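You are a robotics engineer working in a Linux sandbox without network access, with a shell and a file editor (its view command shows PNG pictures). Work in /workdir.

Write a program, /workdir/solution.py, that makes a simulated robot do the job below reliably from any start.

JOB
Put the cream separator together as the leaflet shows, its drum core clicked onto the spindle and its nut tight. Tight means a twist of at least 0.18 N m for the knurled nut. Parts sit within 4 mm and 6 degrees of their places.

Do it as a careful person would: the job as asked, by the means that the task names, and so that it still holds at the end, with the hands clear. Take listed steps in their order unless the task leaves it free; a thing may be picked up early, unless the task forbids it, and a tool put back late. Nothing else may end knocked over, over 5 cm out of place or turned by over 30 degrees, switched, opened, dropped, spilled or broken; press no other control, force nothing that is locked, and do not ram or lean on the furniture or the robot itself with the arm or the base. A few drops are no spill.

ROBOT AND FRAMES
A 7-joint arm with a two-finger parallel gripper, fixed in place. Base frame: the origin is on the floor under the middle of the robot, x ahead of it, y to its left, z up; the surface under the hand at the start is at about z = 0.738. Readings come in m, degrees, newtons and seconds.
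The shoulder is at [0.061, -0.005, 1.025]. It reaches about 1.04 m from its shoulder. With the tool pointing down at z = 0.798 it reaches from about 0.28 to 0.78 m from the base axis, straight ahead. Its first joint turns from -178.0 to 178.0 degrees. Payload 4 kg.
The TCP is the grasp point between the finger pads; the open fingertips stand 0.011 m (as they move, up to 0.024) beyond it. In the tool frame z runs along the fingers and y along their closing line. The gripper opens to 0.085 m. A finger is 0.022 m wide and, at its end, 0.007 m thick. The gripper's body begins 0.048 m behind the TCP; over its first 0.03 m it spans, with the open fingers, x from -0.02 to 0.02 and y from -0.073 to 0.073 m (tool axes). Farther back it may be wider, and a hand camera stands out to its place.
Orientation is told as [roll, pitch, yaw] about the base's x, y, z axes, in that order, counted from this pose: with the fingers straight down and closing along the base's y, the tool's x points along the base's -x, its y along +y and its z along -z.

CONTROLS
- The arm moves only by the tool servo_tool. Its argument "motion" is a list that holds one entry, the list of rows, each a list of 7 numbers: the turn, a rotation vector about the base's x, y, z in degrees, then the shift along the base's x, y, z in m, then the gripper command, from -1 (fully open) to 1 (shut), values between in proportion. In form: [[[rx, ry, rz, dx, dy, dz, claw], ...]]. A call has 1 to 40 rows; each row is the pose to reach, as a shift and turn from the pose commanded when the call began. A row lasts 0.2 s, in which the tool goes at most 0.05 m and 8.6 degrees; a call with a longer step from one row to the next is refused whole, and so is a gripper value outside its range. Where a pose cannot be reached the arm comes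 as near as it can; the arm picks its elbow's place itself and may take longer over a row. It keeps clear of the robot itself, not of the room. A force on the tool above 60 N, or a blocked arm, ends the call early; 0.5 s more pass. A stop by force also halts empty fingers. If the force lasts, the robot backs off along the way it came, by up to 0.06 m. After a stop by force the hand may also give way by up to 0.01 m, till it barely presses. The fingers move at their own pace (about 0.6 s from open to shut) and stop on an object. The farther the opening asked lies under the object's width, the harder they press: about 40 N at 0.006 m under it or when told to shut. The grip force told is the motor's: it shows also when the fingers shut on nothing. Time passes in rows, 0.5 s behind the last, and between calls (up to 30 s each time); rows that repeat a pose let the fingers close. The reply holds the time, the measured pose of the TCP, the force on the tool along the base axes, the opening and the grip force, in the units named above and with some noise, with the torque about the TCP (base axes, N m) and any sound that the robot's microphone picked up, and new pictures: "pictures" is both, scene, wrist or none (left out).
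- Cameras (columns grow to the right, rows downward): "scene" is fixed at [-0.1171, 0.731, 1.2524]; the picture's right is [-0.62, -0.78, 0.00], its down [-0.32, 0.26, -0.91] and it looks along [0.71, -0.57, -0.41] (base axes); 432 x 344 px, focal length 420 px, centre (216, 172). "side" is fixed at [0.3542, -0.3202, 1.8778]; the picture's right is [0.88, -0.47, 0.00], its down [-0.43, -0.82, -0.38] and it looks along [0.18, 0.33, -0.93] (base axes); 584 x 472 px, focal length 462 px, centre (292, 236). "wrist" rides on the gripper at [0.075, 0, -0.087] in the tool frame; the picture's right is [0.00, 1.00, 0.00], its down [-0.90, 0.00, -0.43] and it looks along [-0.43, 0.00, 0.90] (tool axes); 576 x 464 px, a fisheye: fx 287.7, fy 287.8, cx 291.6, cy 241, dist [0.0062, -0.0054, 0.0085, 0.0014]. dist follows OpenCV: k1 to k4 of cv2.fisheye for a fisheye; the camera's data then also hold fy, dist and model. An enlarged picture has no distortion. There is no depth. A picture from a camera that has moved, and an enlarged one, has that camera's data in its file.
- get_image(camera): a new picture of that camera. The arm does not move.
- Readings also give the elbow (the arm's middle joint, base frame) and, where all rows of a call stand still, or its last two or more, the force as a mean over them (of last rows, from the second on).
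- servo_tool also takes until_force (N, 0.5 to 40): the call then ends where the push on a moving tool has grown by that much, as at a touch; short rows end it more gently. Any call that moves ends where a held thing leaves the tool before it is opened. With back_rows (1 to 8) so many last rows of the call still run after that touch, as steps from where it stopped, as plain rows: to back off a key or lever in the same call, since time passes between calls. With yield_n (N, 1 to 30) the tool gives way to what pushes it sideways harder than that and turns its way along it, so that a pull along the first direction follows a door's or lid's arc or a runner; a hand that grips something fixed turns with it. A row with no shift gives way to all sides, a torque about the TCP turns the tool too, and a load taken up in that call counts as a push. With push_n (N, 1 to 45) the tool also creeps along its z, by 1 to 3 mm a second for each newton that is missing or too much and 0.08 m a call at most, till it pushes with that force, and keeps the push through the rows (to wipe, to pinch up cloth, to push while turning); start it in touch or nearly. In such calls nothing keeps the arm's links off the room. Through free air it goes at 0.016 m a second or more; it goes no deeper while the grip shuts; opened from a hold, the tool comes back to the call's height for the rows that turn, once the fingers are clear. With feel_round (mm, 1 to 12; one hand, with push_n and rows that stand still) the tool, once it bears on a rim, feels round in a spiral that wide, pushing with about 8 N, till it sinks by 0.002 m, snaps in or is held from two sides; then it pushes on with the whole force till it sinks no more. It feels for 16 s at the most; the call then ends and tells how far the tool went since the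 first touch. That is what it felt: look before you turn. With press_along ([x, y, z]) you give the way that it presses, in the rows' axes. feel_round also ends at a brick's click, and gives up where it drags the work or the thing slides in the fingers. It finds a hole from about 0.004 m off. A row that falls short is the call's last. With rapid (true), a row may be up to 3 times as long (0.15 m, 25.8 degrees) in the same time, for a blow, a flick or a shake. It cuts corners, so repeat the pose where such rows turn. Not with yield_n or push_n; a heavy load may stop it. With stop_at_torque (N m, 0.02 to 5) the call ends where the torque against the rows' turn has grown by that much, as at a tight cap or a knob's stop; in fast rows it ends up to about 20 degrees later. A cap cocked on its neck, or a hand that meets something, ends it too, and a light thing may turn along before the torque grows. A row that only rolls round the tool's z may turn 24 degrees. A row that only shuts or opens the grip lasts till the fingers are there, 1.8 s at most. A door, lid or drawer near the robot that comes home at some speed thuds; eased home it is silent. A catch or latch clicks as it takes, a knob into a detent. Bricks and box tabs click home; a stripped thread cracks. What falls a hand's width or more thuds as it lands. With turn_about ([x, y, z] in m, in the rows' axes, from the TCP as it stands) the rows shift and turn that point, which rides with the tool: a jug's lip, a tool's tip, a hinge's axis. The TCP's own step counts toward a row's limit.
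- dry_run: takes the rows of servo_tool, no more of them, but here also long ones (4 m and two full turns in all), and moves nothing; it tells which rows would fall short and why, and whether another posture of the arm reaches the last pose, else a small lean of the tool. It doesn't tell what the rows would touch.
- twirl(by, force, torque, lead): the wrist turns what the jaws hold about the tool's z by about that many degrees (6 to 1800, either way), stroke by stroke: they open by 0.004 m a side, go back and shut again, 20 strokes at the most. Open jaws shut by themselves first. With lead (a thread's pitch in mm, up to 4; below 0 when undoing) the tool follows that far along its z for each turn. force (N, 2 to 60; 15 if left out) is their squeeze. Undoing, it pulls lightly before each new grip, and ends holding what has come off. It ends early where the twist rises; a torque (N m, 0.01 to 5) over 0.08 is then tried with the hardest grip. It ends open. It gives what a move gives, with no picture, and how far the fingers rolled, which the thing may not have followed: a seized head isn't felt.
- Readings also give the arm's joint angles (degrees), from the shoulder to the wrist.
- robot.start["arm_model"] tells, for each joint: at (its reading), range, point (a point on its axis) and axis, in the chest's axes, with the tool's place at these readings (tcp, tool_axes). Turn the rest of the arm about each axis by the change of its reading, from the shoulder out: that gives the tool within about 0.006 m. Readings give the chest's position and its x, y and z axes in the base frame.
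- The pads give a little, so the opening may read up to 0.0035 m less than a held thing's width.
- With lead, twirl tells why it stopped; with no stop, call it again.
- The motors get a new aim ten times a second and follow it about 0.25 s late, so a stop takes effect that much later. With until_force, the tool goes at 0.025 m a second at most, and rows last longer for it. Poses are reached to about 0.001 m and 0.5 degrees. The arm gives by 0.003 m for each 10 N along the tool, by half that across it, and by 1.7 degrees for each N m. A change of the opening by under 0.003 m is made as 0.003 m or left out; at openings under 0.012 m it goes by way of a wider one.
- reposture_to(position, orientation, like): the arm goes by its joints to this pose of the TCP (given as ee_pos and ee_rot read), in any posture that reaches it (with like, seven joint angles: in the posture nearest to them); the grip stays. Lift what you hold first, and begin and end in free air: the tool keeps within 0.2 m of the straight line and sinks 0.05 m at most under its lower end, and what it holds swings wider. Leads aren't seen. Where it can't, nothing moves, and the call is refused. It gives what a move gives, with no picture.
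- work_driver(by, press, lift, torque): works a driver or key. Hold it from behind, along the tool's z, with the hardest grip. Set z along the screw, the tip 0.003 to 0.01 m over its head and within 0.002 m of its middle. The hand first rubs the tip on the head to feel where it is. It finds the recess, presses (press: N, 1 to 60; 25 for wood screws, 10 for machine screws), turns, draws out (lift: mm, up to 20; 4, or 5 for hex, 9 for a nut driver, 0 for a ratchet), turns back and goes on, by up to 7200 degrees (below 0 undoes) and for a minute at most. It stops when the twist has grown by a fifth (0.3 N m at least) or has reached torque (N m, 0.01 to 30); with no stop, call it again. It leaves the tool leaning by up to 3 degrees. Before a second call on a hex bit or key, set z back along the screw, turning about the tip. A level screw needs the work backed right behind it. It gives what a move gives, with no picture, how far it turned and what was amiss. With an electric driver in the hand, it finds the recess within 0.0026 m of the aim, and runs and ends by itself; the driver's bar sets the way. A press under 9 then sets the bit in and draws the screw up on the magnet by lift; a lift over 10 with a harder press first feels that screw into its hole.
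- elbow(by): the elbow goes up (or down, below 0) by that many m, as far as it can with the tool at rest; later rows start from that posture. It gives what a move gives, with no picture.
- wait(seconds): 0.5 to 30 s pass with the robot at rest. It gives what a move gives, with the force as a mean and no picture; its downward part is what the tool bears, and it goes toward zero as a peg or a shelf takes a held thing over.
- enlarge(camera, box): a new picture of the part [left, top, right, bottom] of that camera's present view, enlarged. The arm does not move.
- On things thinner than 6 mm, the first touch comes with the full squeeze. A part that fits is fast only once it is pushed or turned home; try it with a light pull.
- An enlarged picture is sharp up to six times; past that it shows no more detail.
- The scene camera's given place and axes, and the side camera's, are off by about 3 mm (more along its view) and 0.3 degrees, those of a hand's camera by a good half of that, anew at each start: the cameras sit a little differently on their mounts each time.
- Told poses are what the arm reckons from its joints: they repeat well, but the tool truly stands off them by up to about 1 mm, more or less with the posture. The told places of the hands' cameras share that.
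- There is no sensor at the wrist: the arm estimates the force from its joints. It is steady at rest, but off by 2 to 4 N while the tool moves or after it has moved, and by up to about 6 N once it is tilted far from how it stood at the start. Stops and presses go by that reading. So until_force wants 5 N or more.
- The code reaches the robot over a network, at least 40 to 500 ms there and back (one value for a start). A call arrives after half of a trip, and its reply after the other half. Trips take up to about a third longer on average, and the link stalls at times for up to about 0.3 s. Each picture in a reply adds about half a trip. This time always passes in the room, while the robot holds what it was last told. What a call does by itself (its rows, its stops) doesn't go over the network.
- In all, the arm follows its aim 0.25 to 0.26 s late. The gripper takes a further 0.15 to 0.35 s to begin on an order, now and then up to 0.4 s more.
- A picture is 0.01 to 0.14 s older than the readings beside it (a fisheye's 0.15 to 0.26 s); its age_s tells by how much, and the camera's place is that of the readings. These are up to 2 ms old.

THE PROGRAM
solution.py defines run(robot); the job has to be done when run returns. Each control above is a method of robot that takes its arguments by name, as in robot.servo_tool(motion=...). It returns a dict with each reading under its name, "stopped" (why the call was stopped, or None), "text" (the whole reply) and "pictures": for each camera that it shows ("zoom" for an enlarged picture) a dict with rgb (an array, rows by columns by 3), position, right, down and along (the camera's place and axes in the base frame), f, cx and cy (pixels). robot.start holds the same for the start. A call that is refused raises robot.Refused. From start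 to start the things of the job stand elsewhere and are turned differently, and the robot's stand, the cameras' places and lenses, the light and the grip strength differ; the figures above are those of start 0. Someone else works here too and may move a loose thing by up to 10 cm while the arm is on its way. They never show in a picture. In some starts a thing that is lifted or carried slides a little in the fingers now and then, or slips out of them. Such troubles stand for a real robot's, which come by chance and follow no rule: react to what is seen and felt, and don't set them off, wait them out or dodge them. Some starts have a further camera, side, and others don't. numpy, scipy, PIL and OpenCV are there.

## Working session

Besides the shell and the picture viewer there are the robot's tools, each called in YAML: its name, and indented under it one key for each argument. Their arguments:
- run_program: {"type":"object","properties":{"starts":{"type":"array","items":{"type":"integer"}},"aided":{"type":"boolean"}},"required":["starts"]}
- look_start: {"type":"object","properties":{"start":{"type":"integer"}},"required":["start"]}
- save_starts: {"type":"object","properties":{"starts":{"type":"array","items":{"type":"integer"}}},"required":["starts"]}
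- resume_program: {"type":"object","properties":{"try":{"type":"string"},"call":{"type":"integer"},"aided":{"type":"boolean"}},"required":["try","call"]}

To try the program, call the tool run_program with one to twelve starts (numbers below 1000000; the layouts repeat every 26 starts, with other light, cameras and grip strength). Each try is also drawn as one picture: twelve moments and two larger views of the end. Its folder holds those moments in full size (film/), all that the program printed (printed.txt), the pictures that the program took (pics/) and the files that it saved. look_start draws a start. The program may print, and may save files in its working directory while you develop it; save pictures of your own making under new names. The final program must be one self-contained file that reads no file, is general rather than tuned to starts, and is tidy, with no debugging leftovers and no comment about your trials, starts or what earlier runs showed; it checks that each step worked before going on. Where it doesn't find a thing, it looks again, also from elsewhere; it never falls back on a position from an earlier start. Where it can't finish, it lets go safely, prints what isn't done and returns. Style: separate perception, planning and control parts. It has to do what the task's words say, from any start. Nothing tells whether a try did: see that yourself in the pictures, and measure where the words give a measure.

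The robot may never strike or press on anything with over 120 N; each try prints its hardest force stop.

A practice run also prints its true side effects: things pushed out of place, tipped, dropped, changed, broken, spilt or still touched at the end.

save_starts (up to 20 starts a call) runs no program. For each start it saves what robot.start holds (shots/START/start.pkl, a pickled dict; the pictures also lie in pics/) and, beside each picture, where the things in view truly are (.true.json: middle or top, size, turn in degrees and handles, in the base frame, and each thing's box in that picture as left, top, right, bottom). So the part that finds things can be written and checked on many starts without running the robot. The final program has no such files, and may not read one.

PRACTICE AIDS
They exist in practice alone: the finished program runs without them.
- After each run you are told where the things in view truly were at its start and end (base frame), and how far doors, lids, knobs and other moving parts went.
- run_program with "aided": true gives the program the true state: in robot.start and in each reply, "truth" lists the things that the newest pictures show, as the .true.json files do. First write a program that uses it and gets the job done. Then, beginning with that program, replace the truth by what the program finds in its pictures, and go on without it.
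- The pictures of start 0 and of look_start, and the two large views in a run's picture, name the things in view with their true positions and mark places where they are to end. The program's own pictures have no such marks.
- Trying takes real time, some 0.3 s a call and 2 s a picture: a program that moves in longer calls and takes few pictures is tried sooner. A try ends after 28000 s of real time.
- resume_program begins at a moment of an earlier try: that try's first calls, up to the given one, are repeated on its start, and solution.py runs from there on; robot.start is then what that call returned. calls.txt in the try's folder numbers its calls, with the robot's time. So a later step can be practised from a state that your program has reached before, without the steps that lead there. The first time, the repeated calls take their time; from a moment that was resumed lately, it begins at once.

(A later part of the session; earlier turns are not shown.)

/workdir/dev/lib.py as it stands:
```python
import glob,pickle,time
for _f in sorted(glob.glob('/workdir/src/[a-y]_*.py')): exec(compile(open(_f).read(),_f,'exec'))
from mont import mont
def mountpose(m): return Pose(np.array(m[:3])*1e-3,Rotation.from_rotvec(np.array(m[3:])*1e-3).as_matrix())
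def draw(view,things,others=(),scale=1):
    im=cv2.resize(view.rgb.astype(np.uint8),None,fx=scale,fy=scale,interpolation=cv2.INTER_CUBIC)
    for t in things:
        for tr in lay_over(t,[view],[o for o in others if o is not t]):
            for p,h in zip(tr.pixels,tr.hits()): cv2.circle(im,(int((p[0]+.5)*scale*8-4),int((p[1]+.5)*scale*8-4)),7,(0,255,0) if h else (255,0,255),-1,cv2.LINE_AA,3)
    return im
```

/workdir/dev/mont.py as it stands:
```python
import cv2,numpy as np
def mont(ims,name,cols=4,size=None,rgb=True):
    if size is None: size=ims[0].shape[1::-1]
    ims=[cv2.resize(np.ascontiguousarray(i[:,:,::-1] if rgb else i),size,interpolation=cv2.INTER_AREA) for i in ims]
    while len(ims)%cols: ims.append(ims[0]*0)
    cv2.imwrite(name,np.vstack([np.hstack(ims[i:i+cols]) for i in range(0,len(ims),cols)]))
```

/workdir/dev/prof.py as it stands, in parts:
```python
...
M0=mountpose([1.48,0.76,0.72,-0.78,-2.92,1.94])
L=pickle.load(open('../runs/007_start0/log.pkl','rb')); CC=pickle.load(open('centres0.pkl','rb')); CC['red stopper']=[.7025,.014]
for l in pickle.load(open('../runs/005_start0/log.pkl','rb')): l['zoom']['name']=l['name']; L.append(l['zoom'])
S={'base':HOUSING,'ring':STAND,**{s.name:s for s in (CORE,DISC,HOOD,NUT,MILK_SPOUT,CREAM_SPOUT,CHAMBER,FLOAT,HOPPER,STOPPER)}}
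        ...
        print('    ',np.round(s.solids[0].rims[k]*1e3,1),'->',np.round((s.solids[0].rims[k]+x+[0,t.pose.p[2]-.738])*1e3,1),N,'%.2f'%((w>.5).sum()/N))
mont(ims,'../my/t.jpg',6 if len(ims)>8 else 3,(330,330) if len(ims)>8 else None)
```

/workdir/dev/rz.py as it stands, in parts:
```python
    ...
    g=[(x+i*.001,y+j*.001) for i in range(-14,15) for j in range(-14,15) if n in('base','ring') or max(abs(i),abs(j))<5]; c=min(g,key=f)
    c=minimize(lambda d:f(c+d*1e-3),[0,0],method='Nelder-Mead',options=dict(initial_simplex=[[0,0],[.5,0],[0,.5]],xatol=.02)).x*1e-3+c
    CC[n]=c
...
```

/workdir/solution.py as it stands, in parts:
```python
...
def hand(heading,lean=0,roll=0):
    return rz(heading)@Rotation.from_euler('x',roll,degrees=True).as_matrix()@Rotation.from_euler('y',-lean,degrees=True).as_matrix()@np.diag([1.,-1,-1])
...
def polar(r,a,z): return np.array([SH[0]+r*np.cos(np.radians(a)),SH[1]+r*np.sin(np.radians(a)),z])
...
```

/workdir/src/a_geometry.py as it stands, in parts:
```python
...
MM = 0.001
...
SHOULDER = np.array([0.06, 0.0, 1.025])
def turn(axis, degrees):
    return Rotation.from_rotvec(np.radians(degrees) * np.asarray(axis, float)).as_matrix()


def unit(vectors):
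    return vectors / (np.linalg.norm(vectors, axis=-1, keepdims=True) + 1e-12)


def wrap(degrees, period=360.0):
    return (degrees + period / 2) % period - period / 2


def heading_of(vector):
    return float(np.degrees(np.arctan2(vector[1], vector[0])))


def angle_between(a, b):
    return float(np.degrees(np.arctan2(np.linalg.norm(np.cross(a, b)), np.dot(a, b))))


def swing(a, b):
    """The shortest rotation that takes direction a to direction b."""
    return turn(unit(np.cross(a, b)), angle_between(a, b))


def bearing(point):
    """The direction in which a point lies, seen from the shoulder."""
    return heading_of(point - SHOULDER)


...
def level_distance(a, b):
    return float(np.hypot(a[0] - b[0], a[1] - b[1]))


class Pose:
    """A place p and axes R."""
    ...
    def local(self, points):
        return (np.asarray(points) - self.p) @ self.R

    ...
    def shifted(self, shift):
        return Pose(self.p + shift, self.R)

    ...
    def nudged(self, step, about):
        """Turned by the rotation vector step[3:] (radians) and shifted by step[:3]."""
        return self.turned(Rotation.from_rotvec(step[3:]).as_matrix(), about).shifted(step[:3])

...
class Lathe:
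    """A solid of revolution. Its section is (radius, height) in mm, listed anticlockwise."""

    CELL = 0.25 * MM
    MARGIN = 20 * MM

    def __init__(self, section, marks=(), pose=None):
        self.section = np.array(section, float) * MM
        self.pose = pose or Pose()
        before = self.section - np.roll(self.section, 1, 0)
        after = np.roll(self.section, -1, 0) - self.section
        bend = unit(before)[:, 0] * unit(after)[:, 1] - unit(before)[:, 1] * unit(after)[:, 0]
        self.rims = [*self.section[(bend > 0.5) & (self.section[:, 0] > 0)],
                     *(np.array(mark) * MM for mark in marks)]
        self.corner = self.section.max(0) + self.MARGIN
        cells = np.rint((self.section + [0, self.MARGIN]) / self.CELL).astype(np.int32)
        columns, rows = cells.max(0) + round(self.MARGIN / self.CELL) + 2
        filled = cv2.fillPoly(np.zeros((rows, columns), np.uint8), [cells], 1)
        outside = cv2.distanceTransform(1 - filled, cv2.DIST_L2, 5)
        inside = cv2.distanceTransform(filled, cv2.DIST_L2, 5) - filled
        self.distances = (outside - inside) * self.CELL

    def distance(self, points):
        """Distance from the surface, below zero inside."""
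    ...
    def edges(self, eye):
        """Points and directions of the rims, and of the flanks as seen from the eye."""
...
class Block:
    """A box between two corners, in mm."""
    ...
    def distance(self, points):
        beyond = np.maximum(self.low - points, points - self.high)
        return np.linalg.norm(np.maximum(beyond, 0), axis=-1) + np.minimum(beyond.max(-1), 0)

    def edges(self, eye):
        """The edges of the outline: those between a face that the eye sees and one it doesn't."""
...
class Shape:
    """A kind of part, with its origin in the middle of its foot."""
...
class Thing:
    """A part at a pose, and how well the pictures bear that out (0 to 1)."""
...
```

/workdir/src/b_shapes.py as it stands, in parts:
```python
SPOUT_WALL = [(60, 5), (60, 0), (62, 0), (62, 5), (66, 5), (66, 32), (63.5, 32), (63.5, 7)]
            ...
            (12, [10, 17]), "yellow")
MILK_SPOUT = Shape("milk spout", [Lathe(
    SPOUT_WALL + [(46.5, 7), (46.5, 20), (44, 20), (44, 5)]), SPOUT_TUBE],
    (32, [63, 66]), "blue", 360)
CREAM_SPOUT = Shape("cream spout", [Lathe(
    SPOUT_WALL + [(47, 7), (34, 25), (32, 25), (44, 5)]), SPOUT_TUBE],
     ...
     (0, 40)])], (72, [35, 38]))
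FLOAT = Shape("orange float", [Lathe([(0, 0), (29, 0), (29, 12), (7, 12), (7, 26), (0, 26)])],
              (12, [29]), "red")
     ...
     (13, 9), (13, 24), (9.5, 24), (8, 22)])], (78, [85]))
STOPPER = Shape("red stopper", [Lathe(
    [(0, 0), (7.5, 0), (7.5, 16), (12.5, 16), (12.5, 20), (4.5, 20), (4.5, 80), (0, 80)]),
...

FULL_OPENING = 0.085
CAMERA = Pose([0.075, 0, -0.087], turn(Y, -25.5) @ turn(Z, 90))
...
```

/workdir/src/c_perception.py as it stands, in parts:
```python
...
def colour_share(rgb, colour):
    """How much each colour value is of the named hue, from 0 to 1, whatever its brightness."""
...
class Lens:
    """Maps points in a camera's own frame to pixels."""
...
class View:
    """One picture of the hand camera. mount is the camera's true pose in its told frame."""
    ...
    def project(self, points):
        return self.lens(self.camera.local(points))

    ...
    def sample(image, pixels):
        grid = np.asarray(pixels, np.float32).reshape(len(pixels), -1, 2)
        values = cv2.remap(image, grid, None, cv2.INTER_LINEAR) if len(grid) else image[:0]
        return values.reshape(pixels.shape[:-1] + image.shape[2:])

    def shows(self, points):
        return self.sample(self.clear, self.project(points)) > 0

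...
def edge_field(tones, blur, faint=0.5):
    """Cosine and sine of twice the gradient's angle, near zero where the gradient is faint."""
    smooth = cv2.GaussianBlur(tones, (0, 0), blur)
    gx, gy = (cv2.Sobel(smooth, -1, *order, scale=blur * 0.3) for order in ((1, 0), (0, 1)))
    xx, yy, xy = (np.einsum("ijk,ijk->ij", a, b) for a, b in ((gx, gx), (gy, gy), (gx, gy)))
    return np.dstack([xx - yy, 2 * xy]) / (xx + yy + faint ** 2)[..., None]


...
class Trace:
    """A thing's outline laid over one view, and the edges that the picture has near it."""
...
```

View /workdir/my/t.jpg

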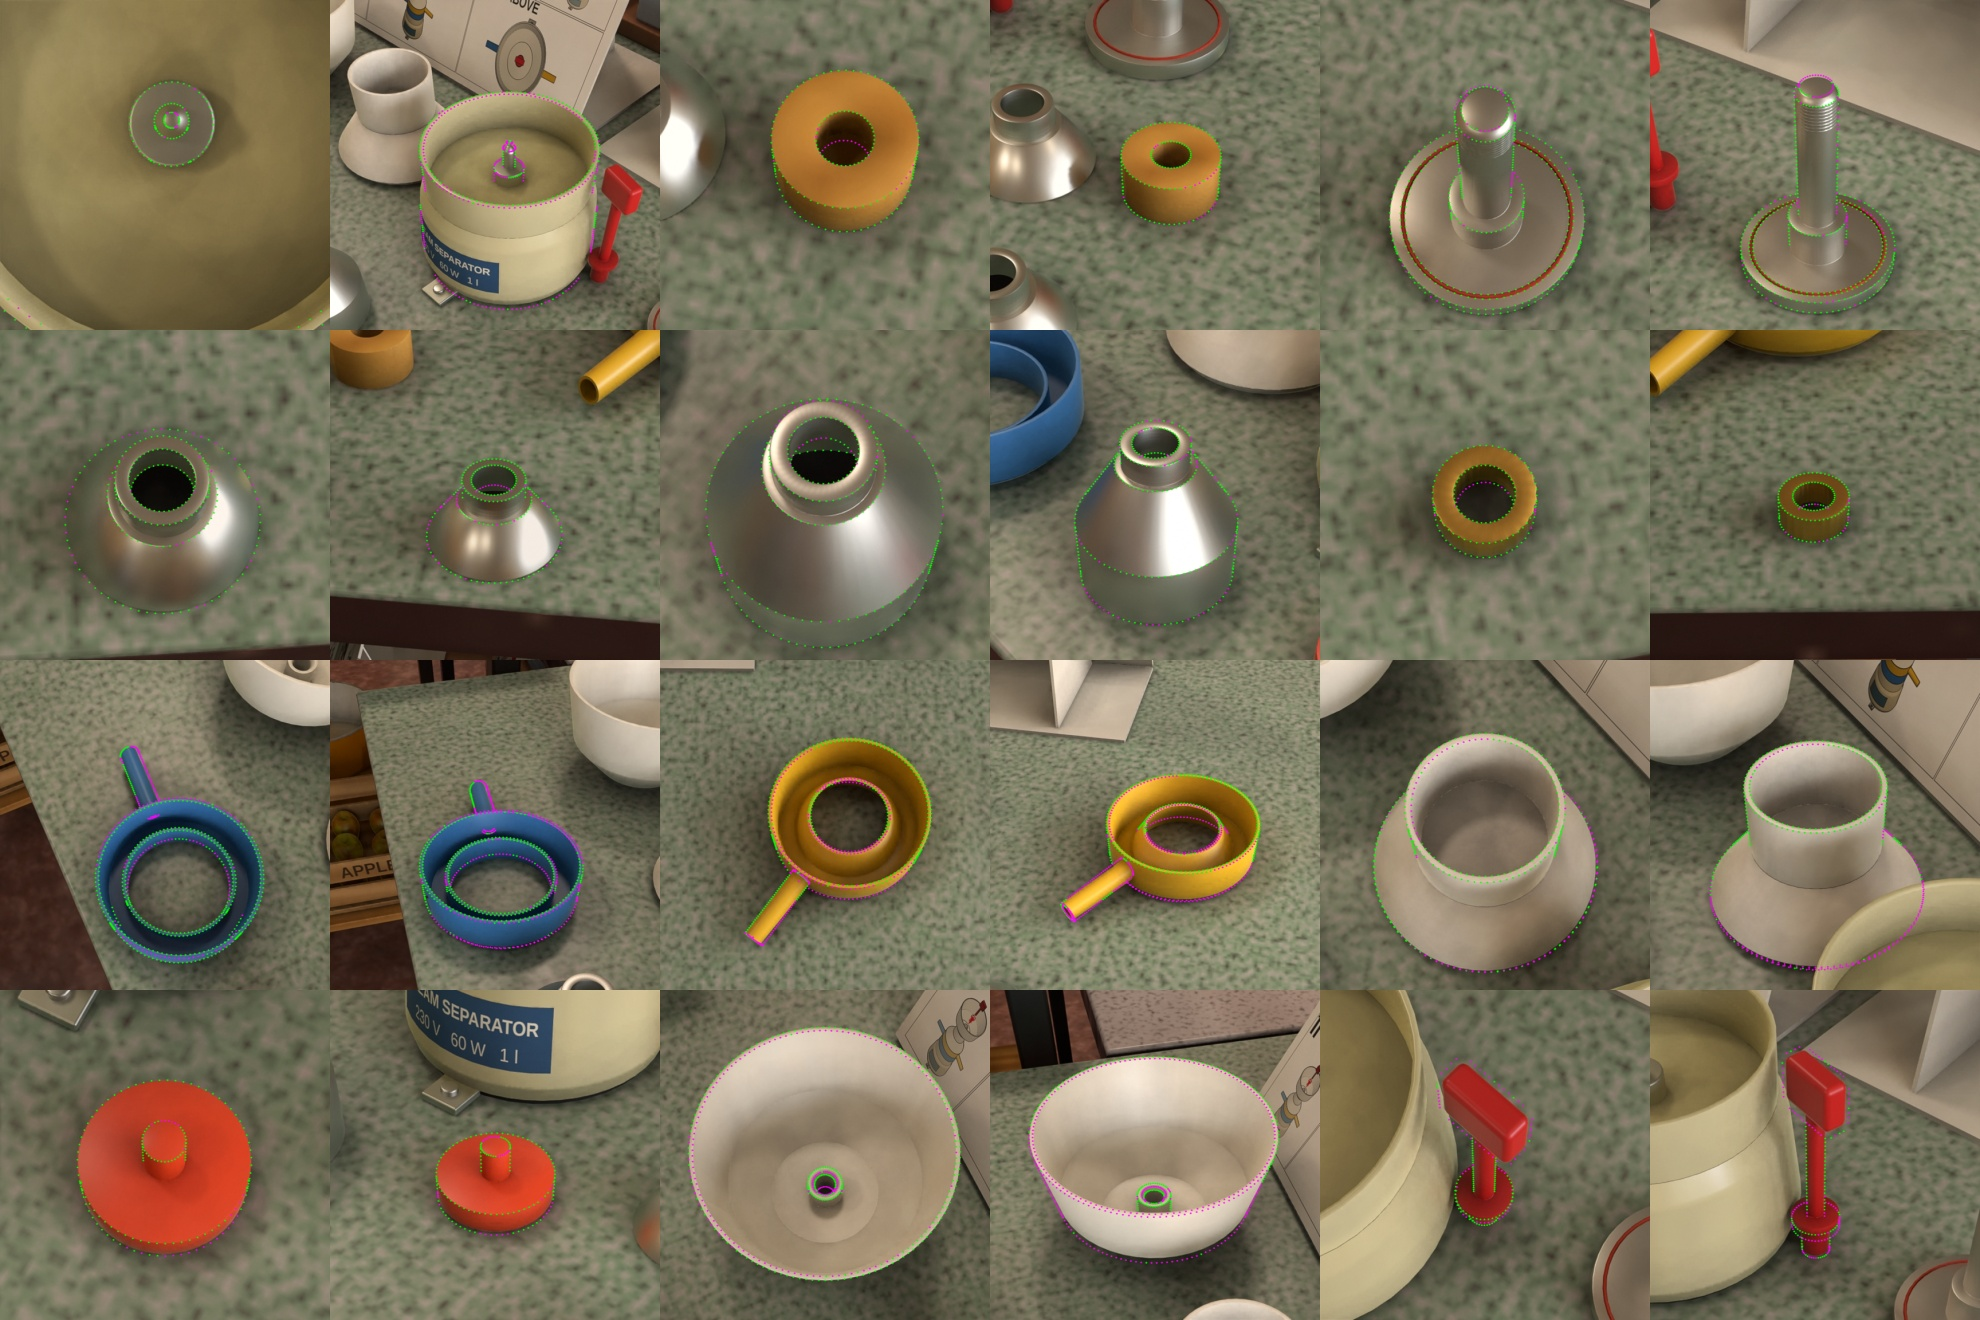

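```bash
cd /workdir/dev; ls . ../src; cat > prof2.py <<'EOF'
from lib import *
from scipy.optimize import minimize
M0=mountpose([1.48,0.76,0.72,-0.78,-2.92,1.94])
L=pickle.load(open('../runs/007_start0/log.pkl','rb'))
for l in pickle.load(open('../runs/005_start0/log.pkl','rb')): l['zoom']['name']=l['name']; L.append(l['zoom'])
VV=lambda n:[View(p,.085,M0) for p in L if p['name']==n]
def grad(v,s):
    g=cv2.GaussianBlur(v.tones,(0,0),s); return cv2.Sobel(g,-1,1,0),cv2.Sobel(g,-1,0,1)
def score(t,V,G,others):
    tot=0
    for v,(gx,gy) in zip(V,G):
        tr=Trace(t,v,others)
        if len(tr.points): tot+=np.sqrt(np.linalg.norm(View.sample(gx,tr.pixels)*tr.normals[:,:1]+View.sample(gy,tr.pixels)*tr.normals[:,1:],axis=1)).mean()
    return tot
def opt(make,x0,V,others,st):
    x=np.array(x0,float)
    for s in (2.5,1.2):
        G=[grad(v,s) for v in V]
        x=minimize(lambda x:-score(make(x),V,G,others),x,method='Nelder-Mead',options=dict(initial_simplex=np.vstack([x,x+np.diag(st)*s/2]),maxfev=350)).x
    print(np.round(x,2)); return x
for n,s,c,y in (('cream spout',CREAM_SPOUT,[.7436,-.3427,.738],155),('milk spout',MILK_SPOUT,[.4402,.2673,.738],98)):
    ring=Thing(Shape('r',[Lathe([(0,0),(67.5,0),(67.5,32),(0,32)])],None),Pose(c))
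    opt(lambda x:Thing(Shape('t',[Lathe([(0,0),(x[0],0),(x[0],x[1]),(0,x[1])],pose=Pose([.065,0,x[2]*MM],turn(Y,x[3])))],None),Pose(c,turn(Z,x[4]))),[8.5,64,20,97,y],VV(n),[ring],[1,1,1,1,.5])
hs=Thing(HOUSING,Pose([.6565,.0894,.738]))
opt(lambda x:Thing(Shape('t',[Lathe([(0,0),(x[0],0),(x[0],x[1]),(x[2],x[1]),(x[2],x[3]),(x[4],x[3]),(x[4],82),(0,82)]),Block((-x[5],-x[6],x[7]),(x[5],x[6],x[8]))],None),Pose([x[9]*MM,x[10]*MM,.738],turn(Z,x[11]))),[7.3,17,12.6,20.5,4.5,15.5,5.5,78,97.5,703.1,13.9,-92],VV('red stopper'),[hs],[.5]*12)
# housing flank and label: unwrap
ims=[]
for v in VV('base')+VV('orange float')[3:4]:
    if angle_between(v.camera.p-hs.middle,Z)<20: continue
    a,z=np.meshgrid(np.radians(np.arange(120,270,.25)),np.arange(70,-4,-.33)*MM); r=.075-(z-.005)*3/49
    P=hs.pose(np.dstack([r*np.cos(a),r*np.sin(a),z])); ims.append(View.sample(v.rgb,v.project(P)).astype(np.uint8))
    for k in range(120,270,10): cv2.putText(ims[-1],'|%d'%k,((k-120)*4-1,10),0,.35,(255,255,0))
    for k in range(0,70,10): cv2.putText(ims[-1],'_%d'%k,(0,int((70-k)/.33)),0,.35,(255,255,0))
mont(ims,'../my/t.jpg',3)
EOF
time python3 prof2.py
```

```text
.:
ba.py
basic.py
cam.py
centres0.pkl
lib.py
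mont.py
prof.py
rz.py

../src:
a_geometry.py
b_shapes.py
c_perception.py
[  7.73  64.38  18.47  95.6  155.01]
[ 7.7  64.4  18.29 95.52 98.33]
[  5.14  17.88  12.64  23.28   4.43  15.     5.47  79.24  97.07 702.93
  13.69 -92.61]
real	0m24.164s
user	0m23.731s
sys	0m0.459s
```

View /workdir/my/t.jpg

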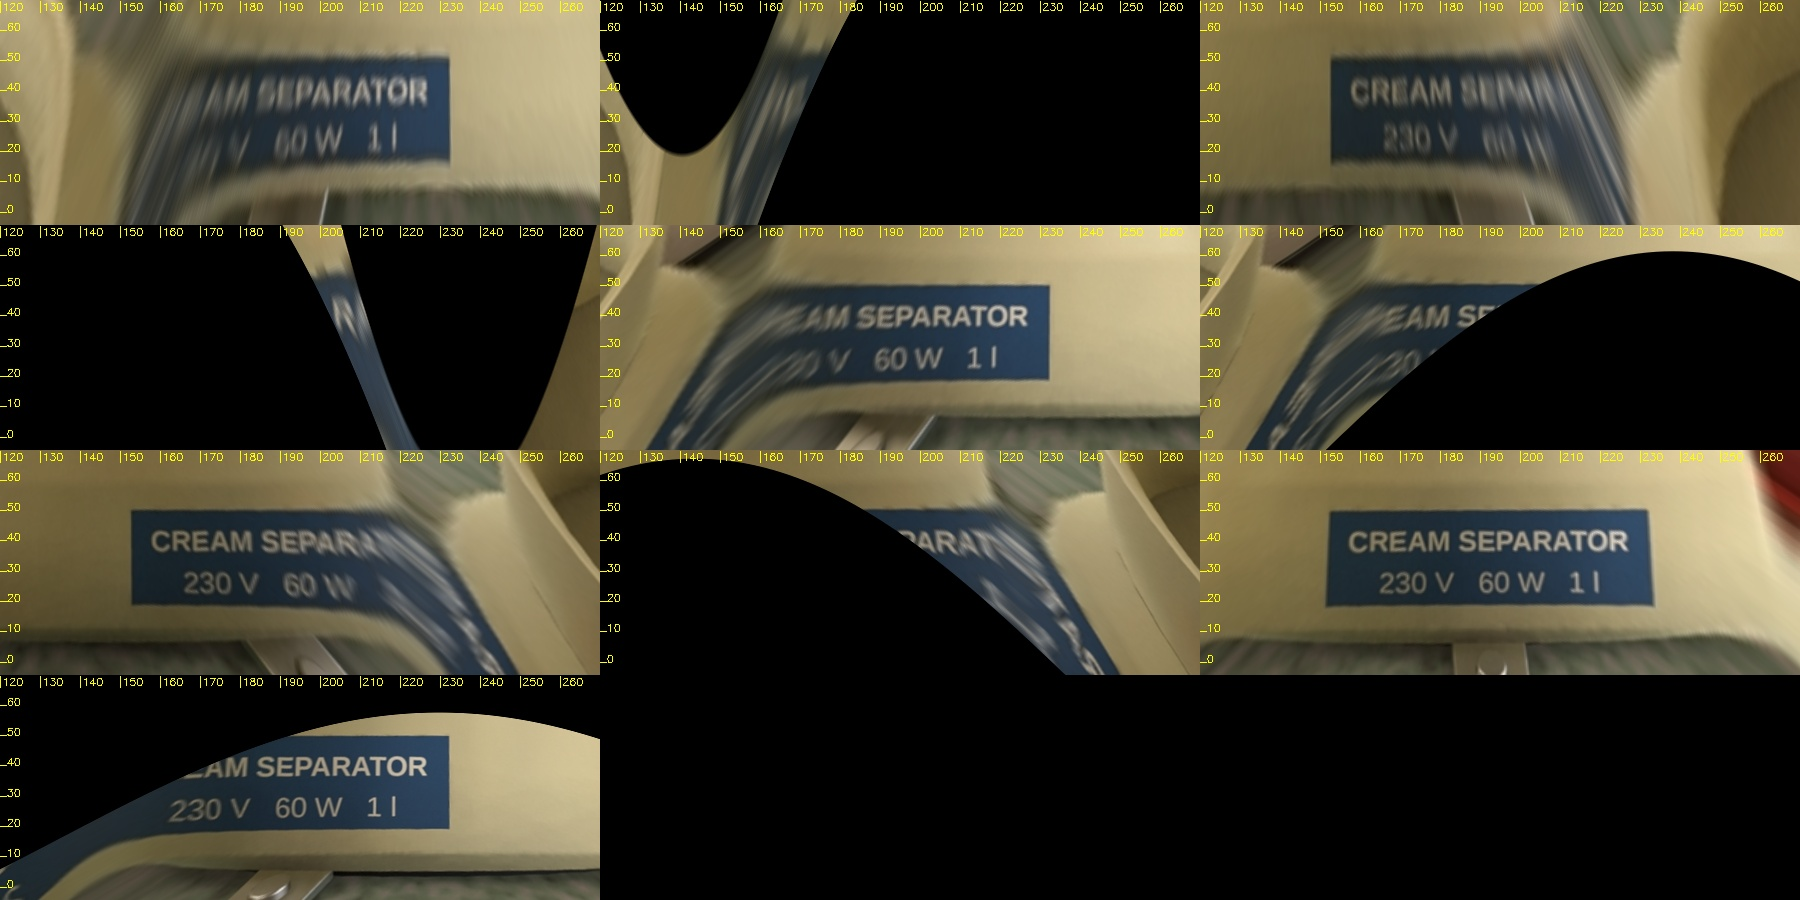

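```bash
cd /workdir/src; python3 - <<'EOF'
s=open('b_shapes.py').read()
i=s.index('FULL_OPENING')
new='''SPOUT_WALL = [(62, 6), (62, 0), (62.4, 0), (62.4, 6), (66, 6), (66, 32), (63.5, 32), (63.5, 8)]
SPOUT_TUBE = Lathe([(0, -1), (7.8, 0), (7.8, 64.4), (0, 64.4)], dull=[(7.8, 0)],
                   pose=Pose([65 * MM, 0, 18.4 * MM], turn(Y, 95.6)))

HOUSING = Shape("motor housing", [Lathe(
    [(0, 0), (71, 0), (74.7, 10), (71.7, 57), (66, 66), (65.9, 95.5), (63, 95.2), (63, 66),
     (11.6, 66), (11.6, 77.5), (4.5, 77.5), (4.5, 92), (2, 97), (0, 97)],
    dull=[(71, 0), (2, 97)])], (95, [62.5, 66]))
CORE = Shape("drum core", [Lathe(
    [(0, 0), (41, 0), (41, 7), (15, 7), (15, 26), (9.6, 26), (9.6, 90), (7.5, 92.6), (0, 92.6)],
    marks=[(34.6, 7.3), (36.4, 7.3)])], (7, [34, 37, 41]))
DISC = Shape("cone disc", [Lathe(
    [(26, 0), (34, 0), (18, 20), (15, 20), (15, 30), (10.5, 30), (10.5, 19)], dull=[(26, 0)])],
    (30, [10.5, 15]))
HOOD = Shape("drum hood", [Lathe(
    [(37, 0), (40, 0), (40, 30.2), (19, 59), (16, 59), (16, 69), (10.5, 69), (10.5, 57), (37, 28)],
    dull=[(37, 0)])], (69, [10.5, 16]))
NUT = Shape("knurled nut", [Lathe([(10.2, 0), (17, 0), (17, 12), (10.2, 12)])],
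            (12, [10, 17]), "yellow")
MILK_SPOUT = Shape("milk spout", [Lathe(
    SPOUT_WALL + [(46.5, 8), (46.5, 20), (44, 20), (44, 6)], dull=[(62, 0)]), SPOUT_TUBE],
    (32, [63, 66]), "blue", 360)
CREAM_SPOUT = Shape("cream spout", [Lathe(
    SPOUT_WALL + [(47, 8), (34.3, 24), (32, 24), (44, 6)], dull=[(62, 0), (44, 6)]), SPOUT_TUBE],
    (32, [63, 66]), "yellow", 360)
CHAMBER = Shape("float chamber", [Lathe(
    [(0, 0), (62.4, 0), (62.4, 6), (65.6, 6.3), (38, 38), (38, 72), (35.2, 72), (35.2, 40),
     (0, 40)], dull=[(62.4, 0)])], (72, [35, 38]))
FLOAT = Shape("orange float", [Lathe([(0, 0), (29, 0), (29, 12), (7, 12), (7, 26), (0, 26)])],
              (12, [29]), "red")
HOPPER = Shape("milk hopper", [Lathe(
    [(8.3, 0), (34, 0), (34, 6), (42, 6), (73, 30), (85, 78), (82.2, 78), (70.5, 31), (41, 9),
     (13.3, 9), (13.3, 24), (10, 24), (8.3, 21.4)], dull=[(73, 30), (10, 24)])], (78, [85]))
STOPPER = Shape("red stopper", [Lathe(
    [(0, 0), (7.3, 0), (7.6, 18), (12.6, 18), (12.6, 22.5), (4.5, 22.5), (4.5, 80), (0, 80)],
    dull=[(4.5, 80)]), Block((-15.4, -5.6, 78.6), (15.4, 5.6, 97.4))], None, "red", 180)
STAND = Shape("wooden stand", [Lathe(
    [(0, 0), (24, 0), (24, 20), (9.5, 20), (9.5, 4), (0, 4)])], (20, [9.5, 24]))

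'''
open('b_shapes.py','w').write(new+s[i:])
s=open('a_geometry.py').read()
s=s.replace('''    """A solid of revolution. Its section is (radius, height) in mm, listed anticlockwise."""
''','''    """A solid of revolution. Its section is (radius, height) in mm, listed anticlockwise.

    Its sharp corners show as rims, but for the dull ones; marks are rims that are painted on.
    """
''')
s=s.replace("def __init__(self, section, marks=(), pose=None):","def __init__(self, section, marks=(), dull=(), pose=None):")
s=s.replace('''        self.rims = [*self.section[(bend > 0.5) & (self.section[:, 0] > 0)],
                     *(np.array(mark) * MM for mark in marks)]
''','''        sharp = [corner for corner, sine in zip(section, bend)
                 if sine > 0.5 and corner[0] > 0 and corner not in dull]
        self.rims = np.array([*sharp, *marks]) * MM
''')
open('a_geometry.py','w').write(s)
EOF
cat > d_search.py <<'EOF'
class Chart:
    """Wide views merged into maps of the work area as seen from above."""

    CELL = 1.5 * MM
    ORIGIN = np.array([-0.15, -0.8])
    SIZE = (1200, 848)

    def __init__(self, views):
        self.views = views
        self._rims = {}

    def cells(self, points):
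        return (np.asarray(points)[..., :2] - self.ORIGIN) / self.CELL

    def layers(self, height):
        """Each view redrawn onto the level at that height: its window, pixels and weights."""
        for view in self.views:
            middle = (self.cells(view.camera.p) // 8).astype(int)[::-1]
            low, high = (np.clip(8 * (middle + half), 0, self.SIZE) for half in (-40, 40))
            rows, columns = np.mgrid[low[0]:high[0]:8, low[1]:high[1]:8] + 3.5
            points = np.dstack([columns * self.CELL + self.ORIGIN[0],
                                rows * self.CELL + self.ORIGIN[1], 0 * rows + height])
            steepness = unit(view.camera.p - points)[..., 2:] ** 4
            coarse = np.dstack([view.project(points), steepness]).astype(np.float32)
            fine = cv2.resize(coarse, None, fx=8, fy=8)
            weights = fine[..., 2] * View.sample(view.clear, fine[..., :2])
            yield view, np.s_[low[0]:high[0], low[1]:high[1]], fine[..., :2], weights

    def merged(self, height, measure, depth):
        total, weight = np.zeros((*self.SIZE, depth), np.float32), np.zeros(self.SIZE, np.float32)
        for view, window, pixels, weights in self.layers(height):
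            total[window] += np.atleast_3d(measure(view, pixels)) * weights[..., None]
            weight[window] += weights
        return total / (weight[..., None] + 0.3)

    def colour(self, height, colour):
        return self.merged(
            height, lambda view, at: View.sample(colour_share(view.rgb, colour), at), 1)[..., 0]

    def circles(self, height, radii):
        """How well circles of these radii round each cell lie on edges."""
        if height not in self._rims:
            self._rims[height] = self.merged(
                height, lambda view, at: edge_field(View.sample(view.tones, at), 0.6, 1.0), 2)
        half = int(max(radii) / self.CELL) + 3
        rows, columns = np.mgrid[-half:half + 1, -half:half + 1]
        ring = sum(np.exp(-(np.hypot(rows, columns) - radius / self.CELL) ** 2) / radius
                   for radius in radii)
        angle = 2 * np.arctan2(rows, columns)
        return sum(cv2.filter2D(self._rims[height][..., k], -1, ring * wave(angle) / ring.sum())
                   for k, wave in enumerate((np.cos, np.sin)))

    def bare(self, table):
        """Where the table top itself shows: there, and only there, two views share its grain."""
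        grains = []
        for view, window, pixels, weights in self.layers(table):
            grey = np.log(View.sample(view.tones, pixels).sum(-1) + 1)
            grain = cv2.GaussianBlur(grey, (0, 0), 1) - cv2.GaussianBlur(grey, (0, 0), 2.5)
            grains.append(np.zeros(self.SIZE, np.float32))
            grains[-1][window] = np.sign(grain) * (weights > 0.1)
        bare = np.zeros(self.SIZE, np.uint8)
        for a, b in itertools.combinations(grains, 2):
            bare |= cv2.blur(a * b, (17, 17)) > 0.5
        _, labels, stats, _ = cv2.connectedComponentsWithStats(bare)
        return (bare > 0) & (stats[labels, cv2.CC_STAT_AREA] * self.CELL ** 2 > 0.004)

    def peaks(self, scores, count):
        """The best places of a map, and their scores."""
        scores = scores.copy()
        for _ in range(count):
            _, score, _, cell = cv2.minMaxLoc(scores)
            yield self.ORIGIN + np.array(cell) * self.CELL, score
            cv2.circle(scores, cell, 10, -1, -1)


def best_views(views, point, count=3):
    showing = [view for view in views if view.shows(point[None])[0]]
    return sorted(showing, key=lambda view: np.linalg.norm(view.camera.p - point))[:count]


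def colour_at(views, points, colour):
    """The share of that colour at the points, as a mean over the views that show each."""
    shown = np.array([view.shows(points) for view in views])
    shares = [colour_share(View.sample(view.rgb, view.project(points)), colour) for view in views]
    return np.sum(shares * shown, axis=0) / np.maximum(shown.sum(0), 1)


def colour_bearing(views, pose, probes, colour, width):
    """The turn of a pose about its axis that brings the probes onto a patch of that colour.

    width is how many degrees the patch spans. Also tells how much of the colour is there.
    """
    points = np.array([pose(probes @ turn(Z, angle).T) for angle in range(360)])
    shares = colour_at(views, points, colour).mean(1)
    window = np.abs(wrap(np.arange(360)[:, None] - np.arange(360)))
    inside = (window <= width / 2) @ shares / (width + 1)
    beside = (np.abs(window - width / 2 - 3) < 3) @ shares / (width + 1)
    best = np.argmax(inside - beside)
    return pose * Pose(R=turn(Z, best)), inside[best]


def face_housing(views, housing):
    """Turns the housing's x axis to the middle of its blue label."""
    probes = np.array([(74.1, 0, 21), (73.5, 0, 32.5), (72.6, 0, 46.5)]) * MM
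    before = [view for view in views
              if level_distance(view.camera.p, SHOULDER) < level_distance(housing.pose.p, SHOULDER)
              - 0.1]
    facing = best_views(before, housing.middle, 1)
    pose, share = colour_bearing(facing, housing.pose, probes, "blue", 80)
    return Thing(HOUSING, pose, share)


def aim_tube(views, spout):
    """Turns a spout's x axis to its tube."""
    probes = SPOUT_TUBE.pose(np.arange(15, 60, 5)[:, None] * MM * Z)
    pose, _ = colour_bearing(views, spout.pose, probes, spout.shape.colour, 8)
    return Thing(spout.shape, pose)


def colouring(thing, views):
    """How much of a thing shows its own colour; 1 for things that have none."""
    if thing.shape.colour is None or not views:
        return 1.0
    around = (thing.shape.points[::3, None] + 1.2 * MM * np.vstack([np.eye(3), -np.eye(3)])[None]
              - MM * Z).reshape(-1, 3)
    inside = around[thing.shape.distance(around) < -0.4 * MM]
    return float(colour_at(views, thing.pose(inside), thing.shape.colour).mean())


def on_table(thing, table):
    """The same thing, raised or lowered until it rests on the table."""
    return Thing(thing.shape, thing.pose.shifted((table - thing.points[:, 2].min()) * Z))


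def fit_on_table(guess, views, reach, others=()):
    """Fits a thing that rests on the table: it can only shift and turn on it."""
    search = list(SHIFTS[:2] * reach)
    if guess.shape.period is None and guess.pose.tilt < 1:
        return fit(guess, views, SHIFTS[:2], search, others)
    freedoms = np.vstack([SHIFTS[:2], TURNS[2]])
    if SPOUT_TUBE in guess.shape.solids:
        guess = aim_tube(views, fit(guess, views, SHIFTS[:2], search, others))
        return fit(guess, views, freedoms, [TURNS[2] * 0.04], others)
    return fit(guess, views, freedoms, [*search, TURNS[2] * 0.2], others)


def spot_housing(views, table):
    """Finds the motor housing; its foot tells the table's height."""
    chart, (height, radii), fits = Chart(views), HOUSING.signature, []
    for level in table + np.arange(-12, 13, 6) * MM:
        for place, _ in chart.peaks(chart.circles(level + height * MM, np.array(radii) * MM), 2):
            guess = Thing(HOUSING, Pose([*place, level]))
            showing = best_views(views, guess.middle)
            if len(showing) > 1:
                fits.append(fit(guess, showing, SHIFTS, SHIFTS * 4 * MM, spacing=1.5 * MM))
    return max(fits, key=lambda thing: thing.match, default=None)


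def stopper_guesses(chart, table):
    """Red patches at the height of a standing stopper's handle, and of a lying one's."""
    handle = 88 * MM * Z
    for attitude, yaws in ((np.eye(3), range(0, 180, 20)), (turn(X, 93), range(0, 360, 10))):
        level = on_table(Thing(STOPPER, Pose(R=attitude)), table).pose(handle)[2]
        red = chart.colour(level, "red")
        patches = cv2.GaussianBlur(red, (0, 0), 3.5) - cv2.GaussianBlur(red, (0, 0), 12)
        for place, score in chart.peaks(patches, 8):
            middle = np.append(place, level)
            views = best_views(chart.views, middle)
            things = [Thing(STOPPER, Pose(middle, turn(Z, yaw) @ attitude) * Pose(-handle))
                      for yaw in yaws]
            if score > 0.12:
                yield max(things, key=lambda thing: colouring(thing, views)), min(score, 0.3)


def guesses(shape, chart, table):
    if shape is STOPPER:
        yield from stopper_guesses(chart, table)
        return
    height, radii = shape.signature
    for place, score in chart.peaks(chart.circles(table + height * MM, np.array(radii) * MM), 8):
        if score > 0.1:
            yield Thing(shape, Pose([*place, table])), score


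def overlaps(thing, others):
    return any(level_distance(thing.middle, other.middle) < 0.7 * other.shape.radius
               or np.mean(other.distance(thing.points) < -2 * MM) > 0.05 for other in others)


def spot(shape, chart, table, known):
    """The things of that shape on the table apart from the known ones, the likeliest first."""
    found = []
    for guess, score in guesses(shape, chart, table):
        views = best_views(chart.views, guess.middle)
        if views and not overlaps(guess, known):
            thing = fit_on_table(guess, views, 3 * MM, known)
            thing.match = (thing.match + score) / 2 * min(1.0, 2 * colouring(thing, views))
            found.append(thing)
    return sorted(found, key=lambda thing: -thing.match)


def calibrate(housing, views):
    """How the camera sits on its mount, from views of the fixed housing from several sides."""
    sightings = [fit(housing, [view], SHIFTS, SHIFTS * 6 * MM) for view in views]
    seen = [(view, thing) for view, thing in zip(views, sightings) if thing.match > 0.35]
    rim = HOUSING.signature[0] * MM * Z
    rows = [np.hstack([np.diag([1 / 0.002] * 3 + [1 / 0.003] * 3), np.zeros((6, 3))])]
    values = [np.zeros(6)]
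    for view, thing in seen:
        point = view.camera.local(thing.pose(rim))
        sight = view.told.R @ unit(point)
        weight = (np.eye(3) - 0.6 * np.outer(sight, sight)) / (0.2 * MM)
        by_turn = view.told.R @ np.cross(np.eye(3), point).T
        rows.append(weight @ np.hstack([view.told.R, by_turn, -np.eye(3)]))
        values.append(weight @ -view.told(point))
    solution = np.linalg.lstsq(np.vstack(rows), np.concatenate(values), rcond=None)[0]
    mount = Pose().nudged(solution[:6], np.zeros(3))
    return mount, Thing(HOUSING, Pose(solution[6:] - rim), len(seen) / len(views))


EOF
cd ../dev; cat > det.py <<'EOF'
from lib import *
M0=mountpose([1.48,0.76,0.72,-0.78,-2.92,1.94])
L=pickle.load(open('../runs/006_start0/log.pkl','rb'))
t0=time.time()
h=spot_housing([View(p,.085,Pose()) for p in L[1:4]],.74); print(h.pose.p,h.match,time.time()-t0)
C=[View(p,.085,Pose()) for p in pickle.load(open('../runs/007_start0/log.pkl','rb')) if p['name']=='base'][::2]
m,h=calibrate(h,C); print(m.p*1e3,Rotation.from_matrix(m.R).as_rotvec()*1e3,h.pose.p,h.match,time.time()-t0)
V=[View(p,.085,m) for p in L]
h=face_housing(V,h); print(h.pose.yaw,h.match)
ch=Chart(V); known=[h]
for s,n in ((HOPPER,1),(MILK_SPOUT,1),(CREAM_SPOUT,1),(CHAMBER,1),(FLOAT,1),(HOOD,1),(CORE,1),(STAND,1),(DISC,3),(NUT,1),(STOPPER,1)):
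    f=spot(s,ch,h.pose.p[2],known); known+=f[:n]
    print(s.name,[(np.round(t.pose.p[:2]*1e3).tolist(),round(t.pose.yaw),round(t.match,2)) for t in f[:n+2]],'%.1f'%(time.time()-t0))
b=ch.bare(h.pose.p[2]); print(time.time()-t0)
im=ch.merged(h.pose.p[2],lambda v,at:View.sample(v.rgb,at),3).astype(np.uint8); im2=im.copy(); im2[b,1]=255
mont([im,im2],'../my/t.jpg',2,(424,600))
EOF
python3 det.py
```

```text
[0.65851481 0.09034666 0.73702291] 0.48951686417502277 1.6436448097229004
[0.43399726 1.25609601 0.58975753] [ 0.55287589  1.27051599 -0.01991252] [0.65650799 0.08922109 0.73764022] 1.0 2.2451300621032715
-171.00000000000003 0.1759539225709782
milk hopper [([593.0, 446.0], 0, 0.55), ([448.0, 254.0], 0, 0.18), ([587.0, 436.0], 0, 0.16)] 3.1
milk spout [([441.0, 268.0], 98, 0.55), ([440.0, 256.0], 97, 0.28), ([428.0, 260.0], 90, 0.25)] 6.0
cream spout [([744.0, -342.0], 156, 0.56), ([733.0, -346.0], 151, 0.24)] 6.7
float chamber [([640.0, 265.0], 0, 0.58), ([98.0, 281.0], 0, 0.21), ([628.0, 266.0], 0, 0.16)] 7.1
orange float [([548.0, -1.0], 0, 0.64), ([625.0, -157.0], 0, 0.01), ([795.0, 268.0], 0, 0.0)] 7.6
drum hood [([485.0, 109.0], 0, 0.58), ([506.0, -138.0], 0, 0.22), ([570.0, -373.0], 0, 0.21)] 8.5
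drum core [([733.0, -78.0], 0, 0.34)] 8.9
wooden stand [([630.0, -158.0], 0, 0.7), ([556.0, -390.0], 0, 0.34), ([522.0, -273.0], 0, 0.32)] 9.5
cone disc [([518.0, -271.0], 0, 0.56), ([610.0, -86.0], 0, 0.51), ([514.0, -144.0], 0, 0.49), ([555.0, -391.0], 0, 0.25)] 10.0
knurled nut [([558.0, -392.0], 0, 0.67), ([783.0, 265.0], 0, 0.0)] 10.1
red stopper [([704.0, 14.0], 56, 0.35), ([785.0, 52.0], -62, 0.16), ([706.0, -2.0], 105, 0.1)] 11.2
11.511155605316162
```

View /workdir/my/t.jpg

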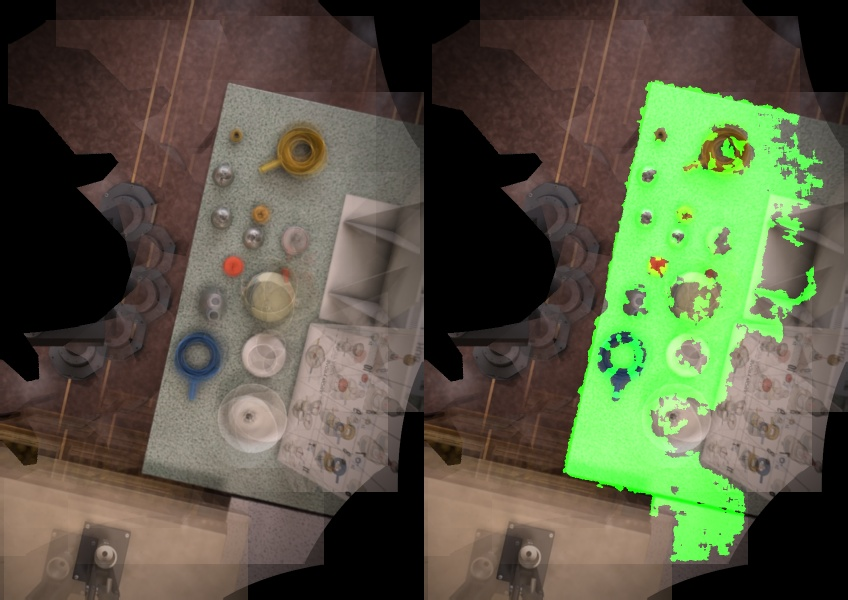

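```bash
cd /workdir/src; cat > e_planning.py <<'EOF'
# ----------------------------------------------------------------------------------------------
# Planning
# ----------------------------------------------------------------------------------------------

UPPER_ARM, FOREARM, WRIST_TO_TCP = 0.421, 0.314, 0.31
FINGERS_DOWN = np.diag([1.0, -1.0, -1.0])


def hand_axes(heading, lean=0.0, roll=0.0):
    """Fingers down and the camera toward the heading; a lean points the fingers that way too."""
    return turn(Z, heading) @ turn(X, roll) @ turn(Y, -lean) @ FINGERS_DOWN


def arm_coordinates(hand):
    """Radius, bearing, height, twist of the wrist and tilt: the arm moves simply along these."""
    toward, tilt = bearing(hand.p), swing(-Z, hand.R[:, 2])
    twist = wrap(heading_of(tilt.T @ hand.R[:, 0]) - toward)
    return np.array([level_distance(hand.p, SHOULDER), toward, hand.p[2], twist,
                     *turn(Z, -toward) @ Rotation.from_matrix(tilt).as_rotvec()])


def hand_at(coordinates):
    radius, toward, height, twist = coordinates[:4]
    tilt = Rotation.from_rotvec(turn(Z, toward) @ coordinates[4:]).as_matrix()
    return Pose(polar(radius, toward, height), tilt @ hand_axes(toward + twist))


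def between(start, end, shares):
    """Hand poses on the way from start to end, never twisting through the wrist's stop."""
    a, b = arm_coordinates(start), arm_coordinates(end)
    return [hand_at(a + share * (b - a)) for share in shares]


def in_reach(hand, spare=0.015):
    """Whether the arm, with its elbow up, holds that pose with its joints clear of their stops."""
    wrist = hand.p - WRIST_TO_TCP * hand.R[:, 2] - SHOULDER
    stretch = np.linalg.norm(wrist)
    if not 0.27 < stretch < UPPER_ARM + FOREARM - spare or np.hypot(*wrist[:2]) < 0.15:
        return False
    hinge = unit(np.cross(wrist, Z))
    rise = np.arccos((UPPER_ARM ** 2 + stretch ** 2 - FOREARM ** 2) / (2 * UPPER_ARM * stretch))
    forearm = unit(wrist - UPPER_ARM * turn(hinge, np.degrees(rise)) @ unit(wrist))
    bend = angle_between(forearm, hand.R[:, 2])
    twist = angle_between(np.cross(forearm, hand.R[:, 2]), hand.R[:, 1])
    return 8 < bend < 110 and twist < 160 and abs(arm_coordinates(hand)[3]) < 160


def viewpoint(point, distance, heading, lean, slant):
    """The hand pose from which the camera sees a point, looking slant degrees along the heading."""
    axes = hand_axes(heading, lean)
    eye = point + distance * turn(Z, heading) @ turn(Y, -slant) @ Z
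    return Pose(eye - axes @ CAMERA.p, axes)


EOF
cat > g_control.py <<'EOF'
# ----------------------------------------------------------------------------------------------
# Control
# ----------------------------------------------------------------------------------------------

TOLD_ZERO = np.diag([-1.0, 1.0, -1.0])
ROW_TIME, MOST_ROWS = 0.2, 40


class Setback(Exception):
    """A step didn't work out, and may be tried again."""


class Arm:
    """The arm and its gripper, with the newest readings."""

    def __init__(self, robot):
        self.robot = robot
        self.take(robot.start)
        self.aim = self.pose
        self.claw = -1.0

    def take(self, reply):
        self.reply = reply
        axes = Rotation.from_euler("xyz", reply["ee_rot"], degrees=True).as_matrix() @ TOLD_ZERO
        self.pose = Pose(reply["ee_pos"], axes)
        self.force = np.array(reply["contact_force"], float)
        self.opening = reply["gripper_width"]
        return reply

    def follow(self, poses, **options):
        """Runs through the poses, one to a row. Tells why it stopped early, if it did."""
        for first in range(0, len(poses), MOST_ROWS):
            stretch = poses[first:first + MOST_ROWS]
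            rows = [[*Rotation.from_matrix(pose.R @ self.aim.R.T).as_rotvec(degrees=True),
                     *(pose.p - self.aim.p), self.claw] for pose in stretch]
            reply = self.take(self.robot.servo_tool(motion=[np.array(rows).tolist()], **options))
            self.aim = stretch[-1]
            if reply["stopped"] or np.linalg.norm(self.aim.p - self.pose.p) > 0.02:
                self.aim = self.pose
                return reply["stopped"] or "fell short"
        return None

    def move(self, *stations, speed=0.2, rest=0):
        """Goes through free air by way of the stations, easing out of and into each."""
        poses = []
        for start, end in zip((self.aim, *stations), stations):
            way = between(start, end, np.linspace(0, 1, 11))
            rows = 10 * max(max(np.linalg.norm(b.p - a.p) / (speed * ROW_TIME),
                                Rotation.from_matrix(b.R @ a.R.T).magnitude() / np.radians(8))
                            for a, b in zip(way, way[1:]))
            steps = np.ones(int(rows) + 1) if rows < 1 else np.r_[0.5, np.ones(int(rows)), 0.5]
            poses += between(start, end, np.cumsum(steps) / steps.sum())
        stopped = self.follow(poses + [stations[-1]] * rest)
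        if stopped:
            raise Setback(f"the arm was stopped on its way ({stopped})")

    def grip(self, opening):
        self.claw = float(np.clip(1 - 2 * opening / FULL_OPENING, -1, 1))
        self.follow([self.aim])

    def unwind(self, hand):
        """Goes to that pose with the elbow up and the wrist in the middle of its range."""
        angles = Rotation.from_matrix(hand.R @ TOLD_ZERO).as_euler("xyz", degrees=True)
        self.take(self.robot.reposture_to(position=hand.p.tolist(), orientation=angles.tolist(),
                                          like=[bearing(hand.p), 10, 0, 90, 0, 60, 0]))
        self.aim = hand


class Eye:
    """Takes pictures with the hand camera."""

    def __init__(self, arm):
        self.arm = arm
        self.mount = Pose()
        self.lens = Lens(arm.robot.start["pictures"]["wrist"])

    def wide(self):
        picture = self.arm.robot.get_image(camera="wrist")["pictures"]["wrist"]
        return View(picture, self.arm.opening, self.mount)

    def close(self, points, margin=8):
        """An enlarged picture that holds the points."""
        pixels = self.lens((self.arm.pose * CAMERA * self.mount).local(points))
        low, high = (np.clip(corner, 0, self.lens.size)
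                     for corner in (pixels.min(0) - margin, pixels.max(0) + margin))
        half = np.maximum((high - low) / 2, 48)
        middle = np.clip((low + high) / 2, half, self.lens.size - half)
        box = np.r_[middle - half, middle + half].astype(int).tolist()
        picture = self.arm.robot.enlarge(camera="wrist", box=box)["pictures"]["zoom"]
        return View(picture, self.arm.opening, self.mount)


EOF
cat > z_debug.py <<'EOF'
import pickle as _pk, time as _tm
LOG = []
_view_init = View.__init__
def _vi(self, picture, opening, mount):
    _view_init(self, picture, opening, mount)
    self.index = len(LOG)
    LOG.append(dict(picture, w=opening, mount=(mount.p, mount.R)))
View.__init__ = _vi
EOF
cd ..; cat > build.sh <<'EOF'
#!/bin/bash
# usage: build.sh [extra files appended for practice]
cd /workdir; cat src/[a-y]_*.py "$@" > solution.py; python3 -m py_compile solution.py
EOF
cat > dev/t_survey.py <<'EOF'
def run(robot):
    arm = Arm(robot); eye = Eye(arm)
    near = lambda b: Pose(polar(0.36, b, 1.04), hand_axes(b, 25))
    far = lambda b: Pose(polar(0.62, b, 1.04), hand_axes(b, 25))
    arm.unwind(near(40)); print(arm.reply['joint angles'])
    V = [eye.wide()]
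    arm.move(near(10), rest=1); V.append(eye.wide())
    h = spot_housing(V, 0.74); print(h.pose.p, h.match, bearing(h.pose.p), level_distance(h.pose.p, SHOULDER))
    b = bearing(h.pose.p)
    arm.move(near(b), rest=1); eye.close(h.points)
    for p in (near(b - 18), near(b - 42), far(b - 42), far(b - 20), far(b + 2), far(b + 24), near(b + 28)):
        arm.move(p, rest=1); V.append(eye.wide())
    rim = h.pose(0.095 * Z); C = []
    for d, tw, lean, slant in ((0.27, -90, 0, 5), (0.17, -90, 0, 5), (0.16, 0, 25, 15), (0.17, 90, 0, 5), (0.27, 90, 0, 5)):
        p = viewpoint(rim, d, b + tw, lean, slant)
        print(in_reach(p), end=' ')
        if in_reach(p):
            arm.move(p, rest=1); C.append(eye.close(h.points[h.shape.points[:, 2] > 0.07]))
    m, h = calibrate(h, C)
    print(m.p * 1e3, Rotation.from_matrix(m.R).as_rotvec() * 1e3, h.pose.p, h.match)
    _pk.dump(LOG, open('log.pkl', 'wb'))
EOF
chmod +x build.sh; ./build.sh src/z_debug.py dev/t_survey.py
```

```text
(no output)
```

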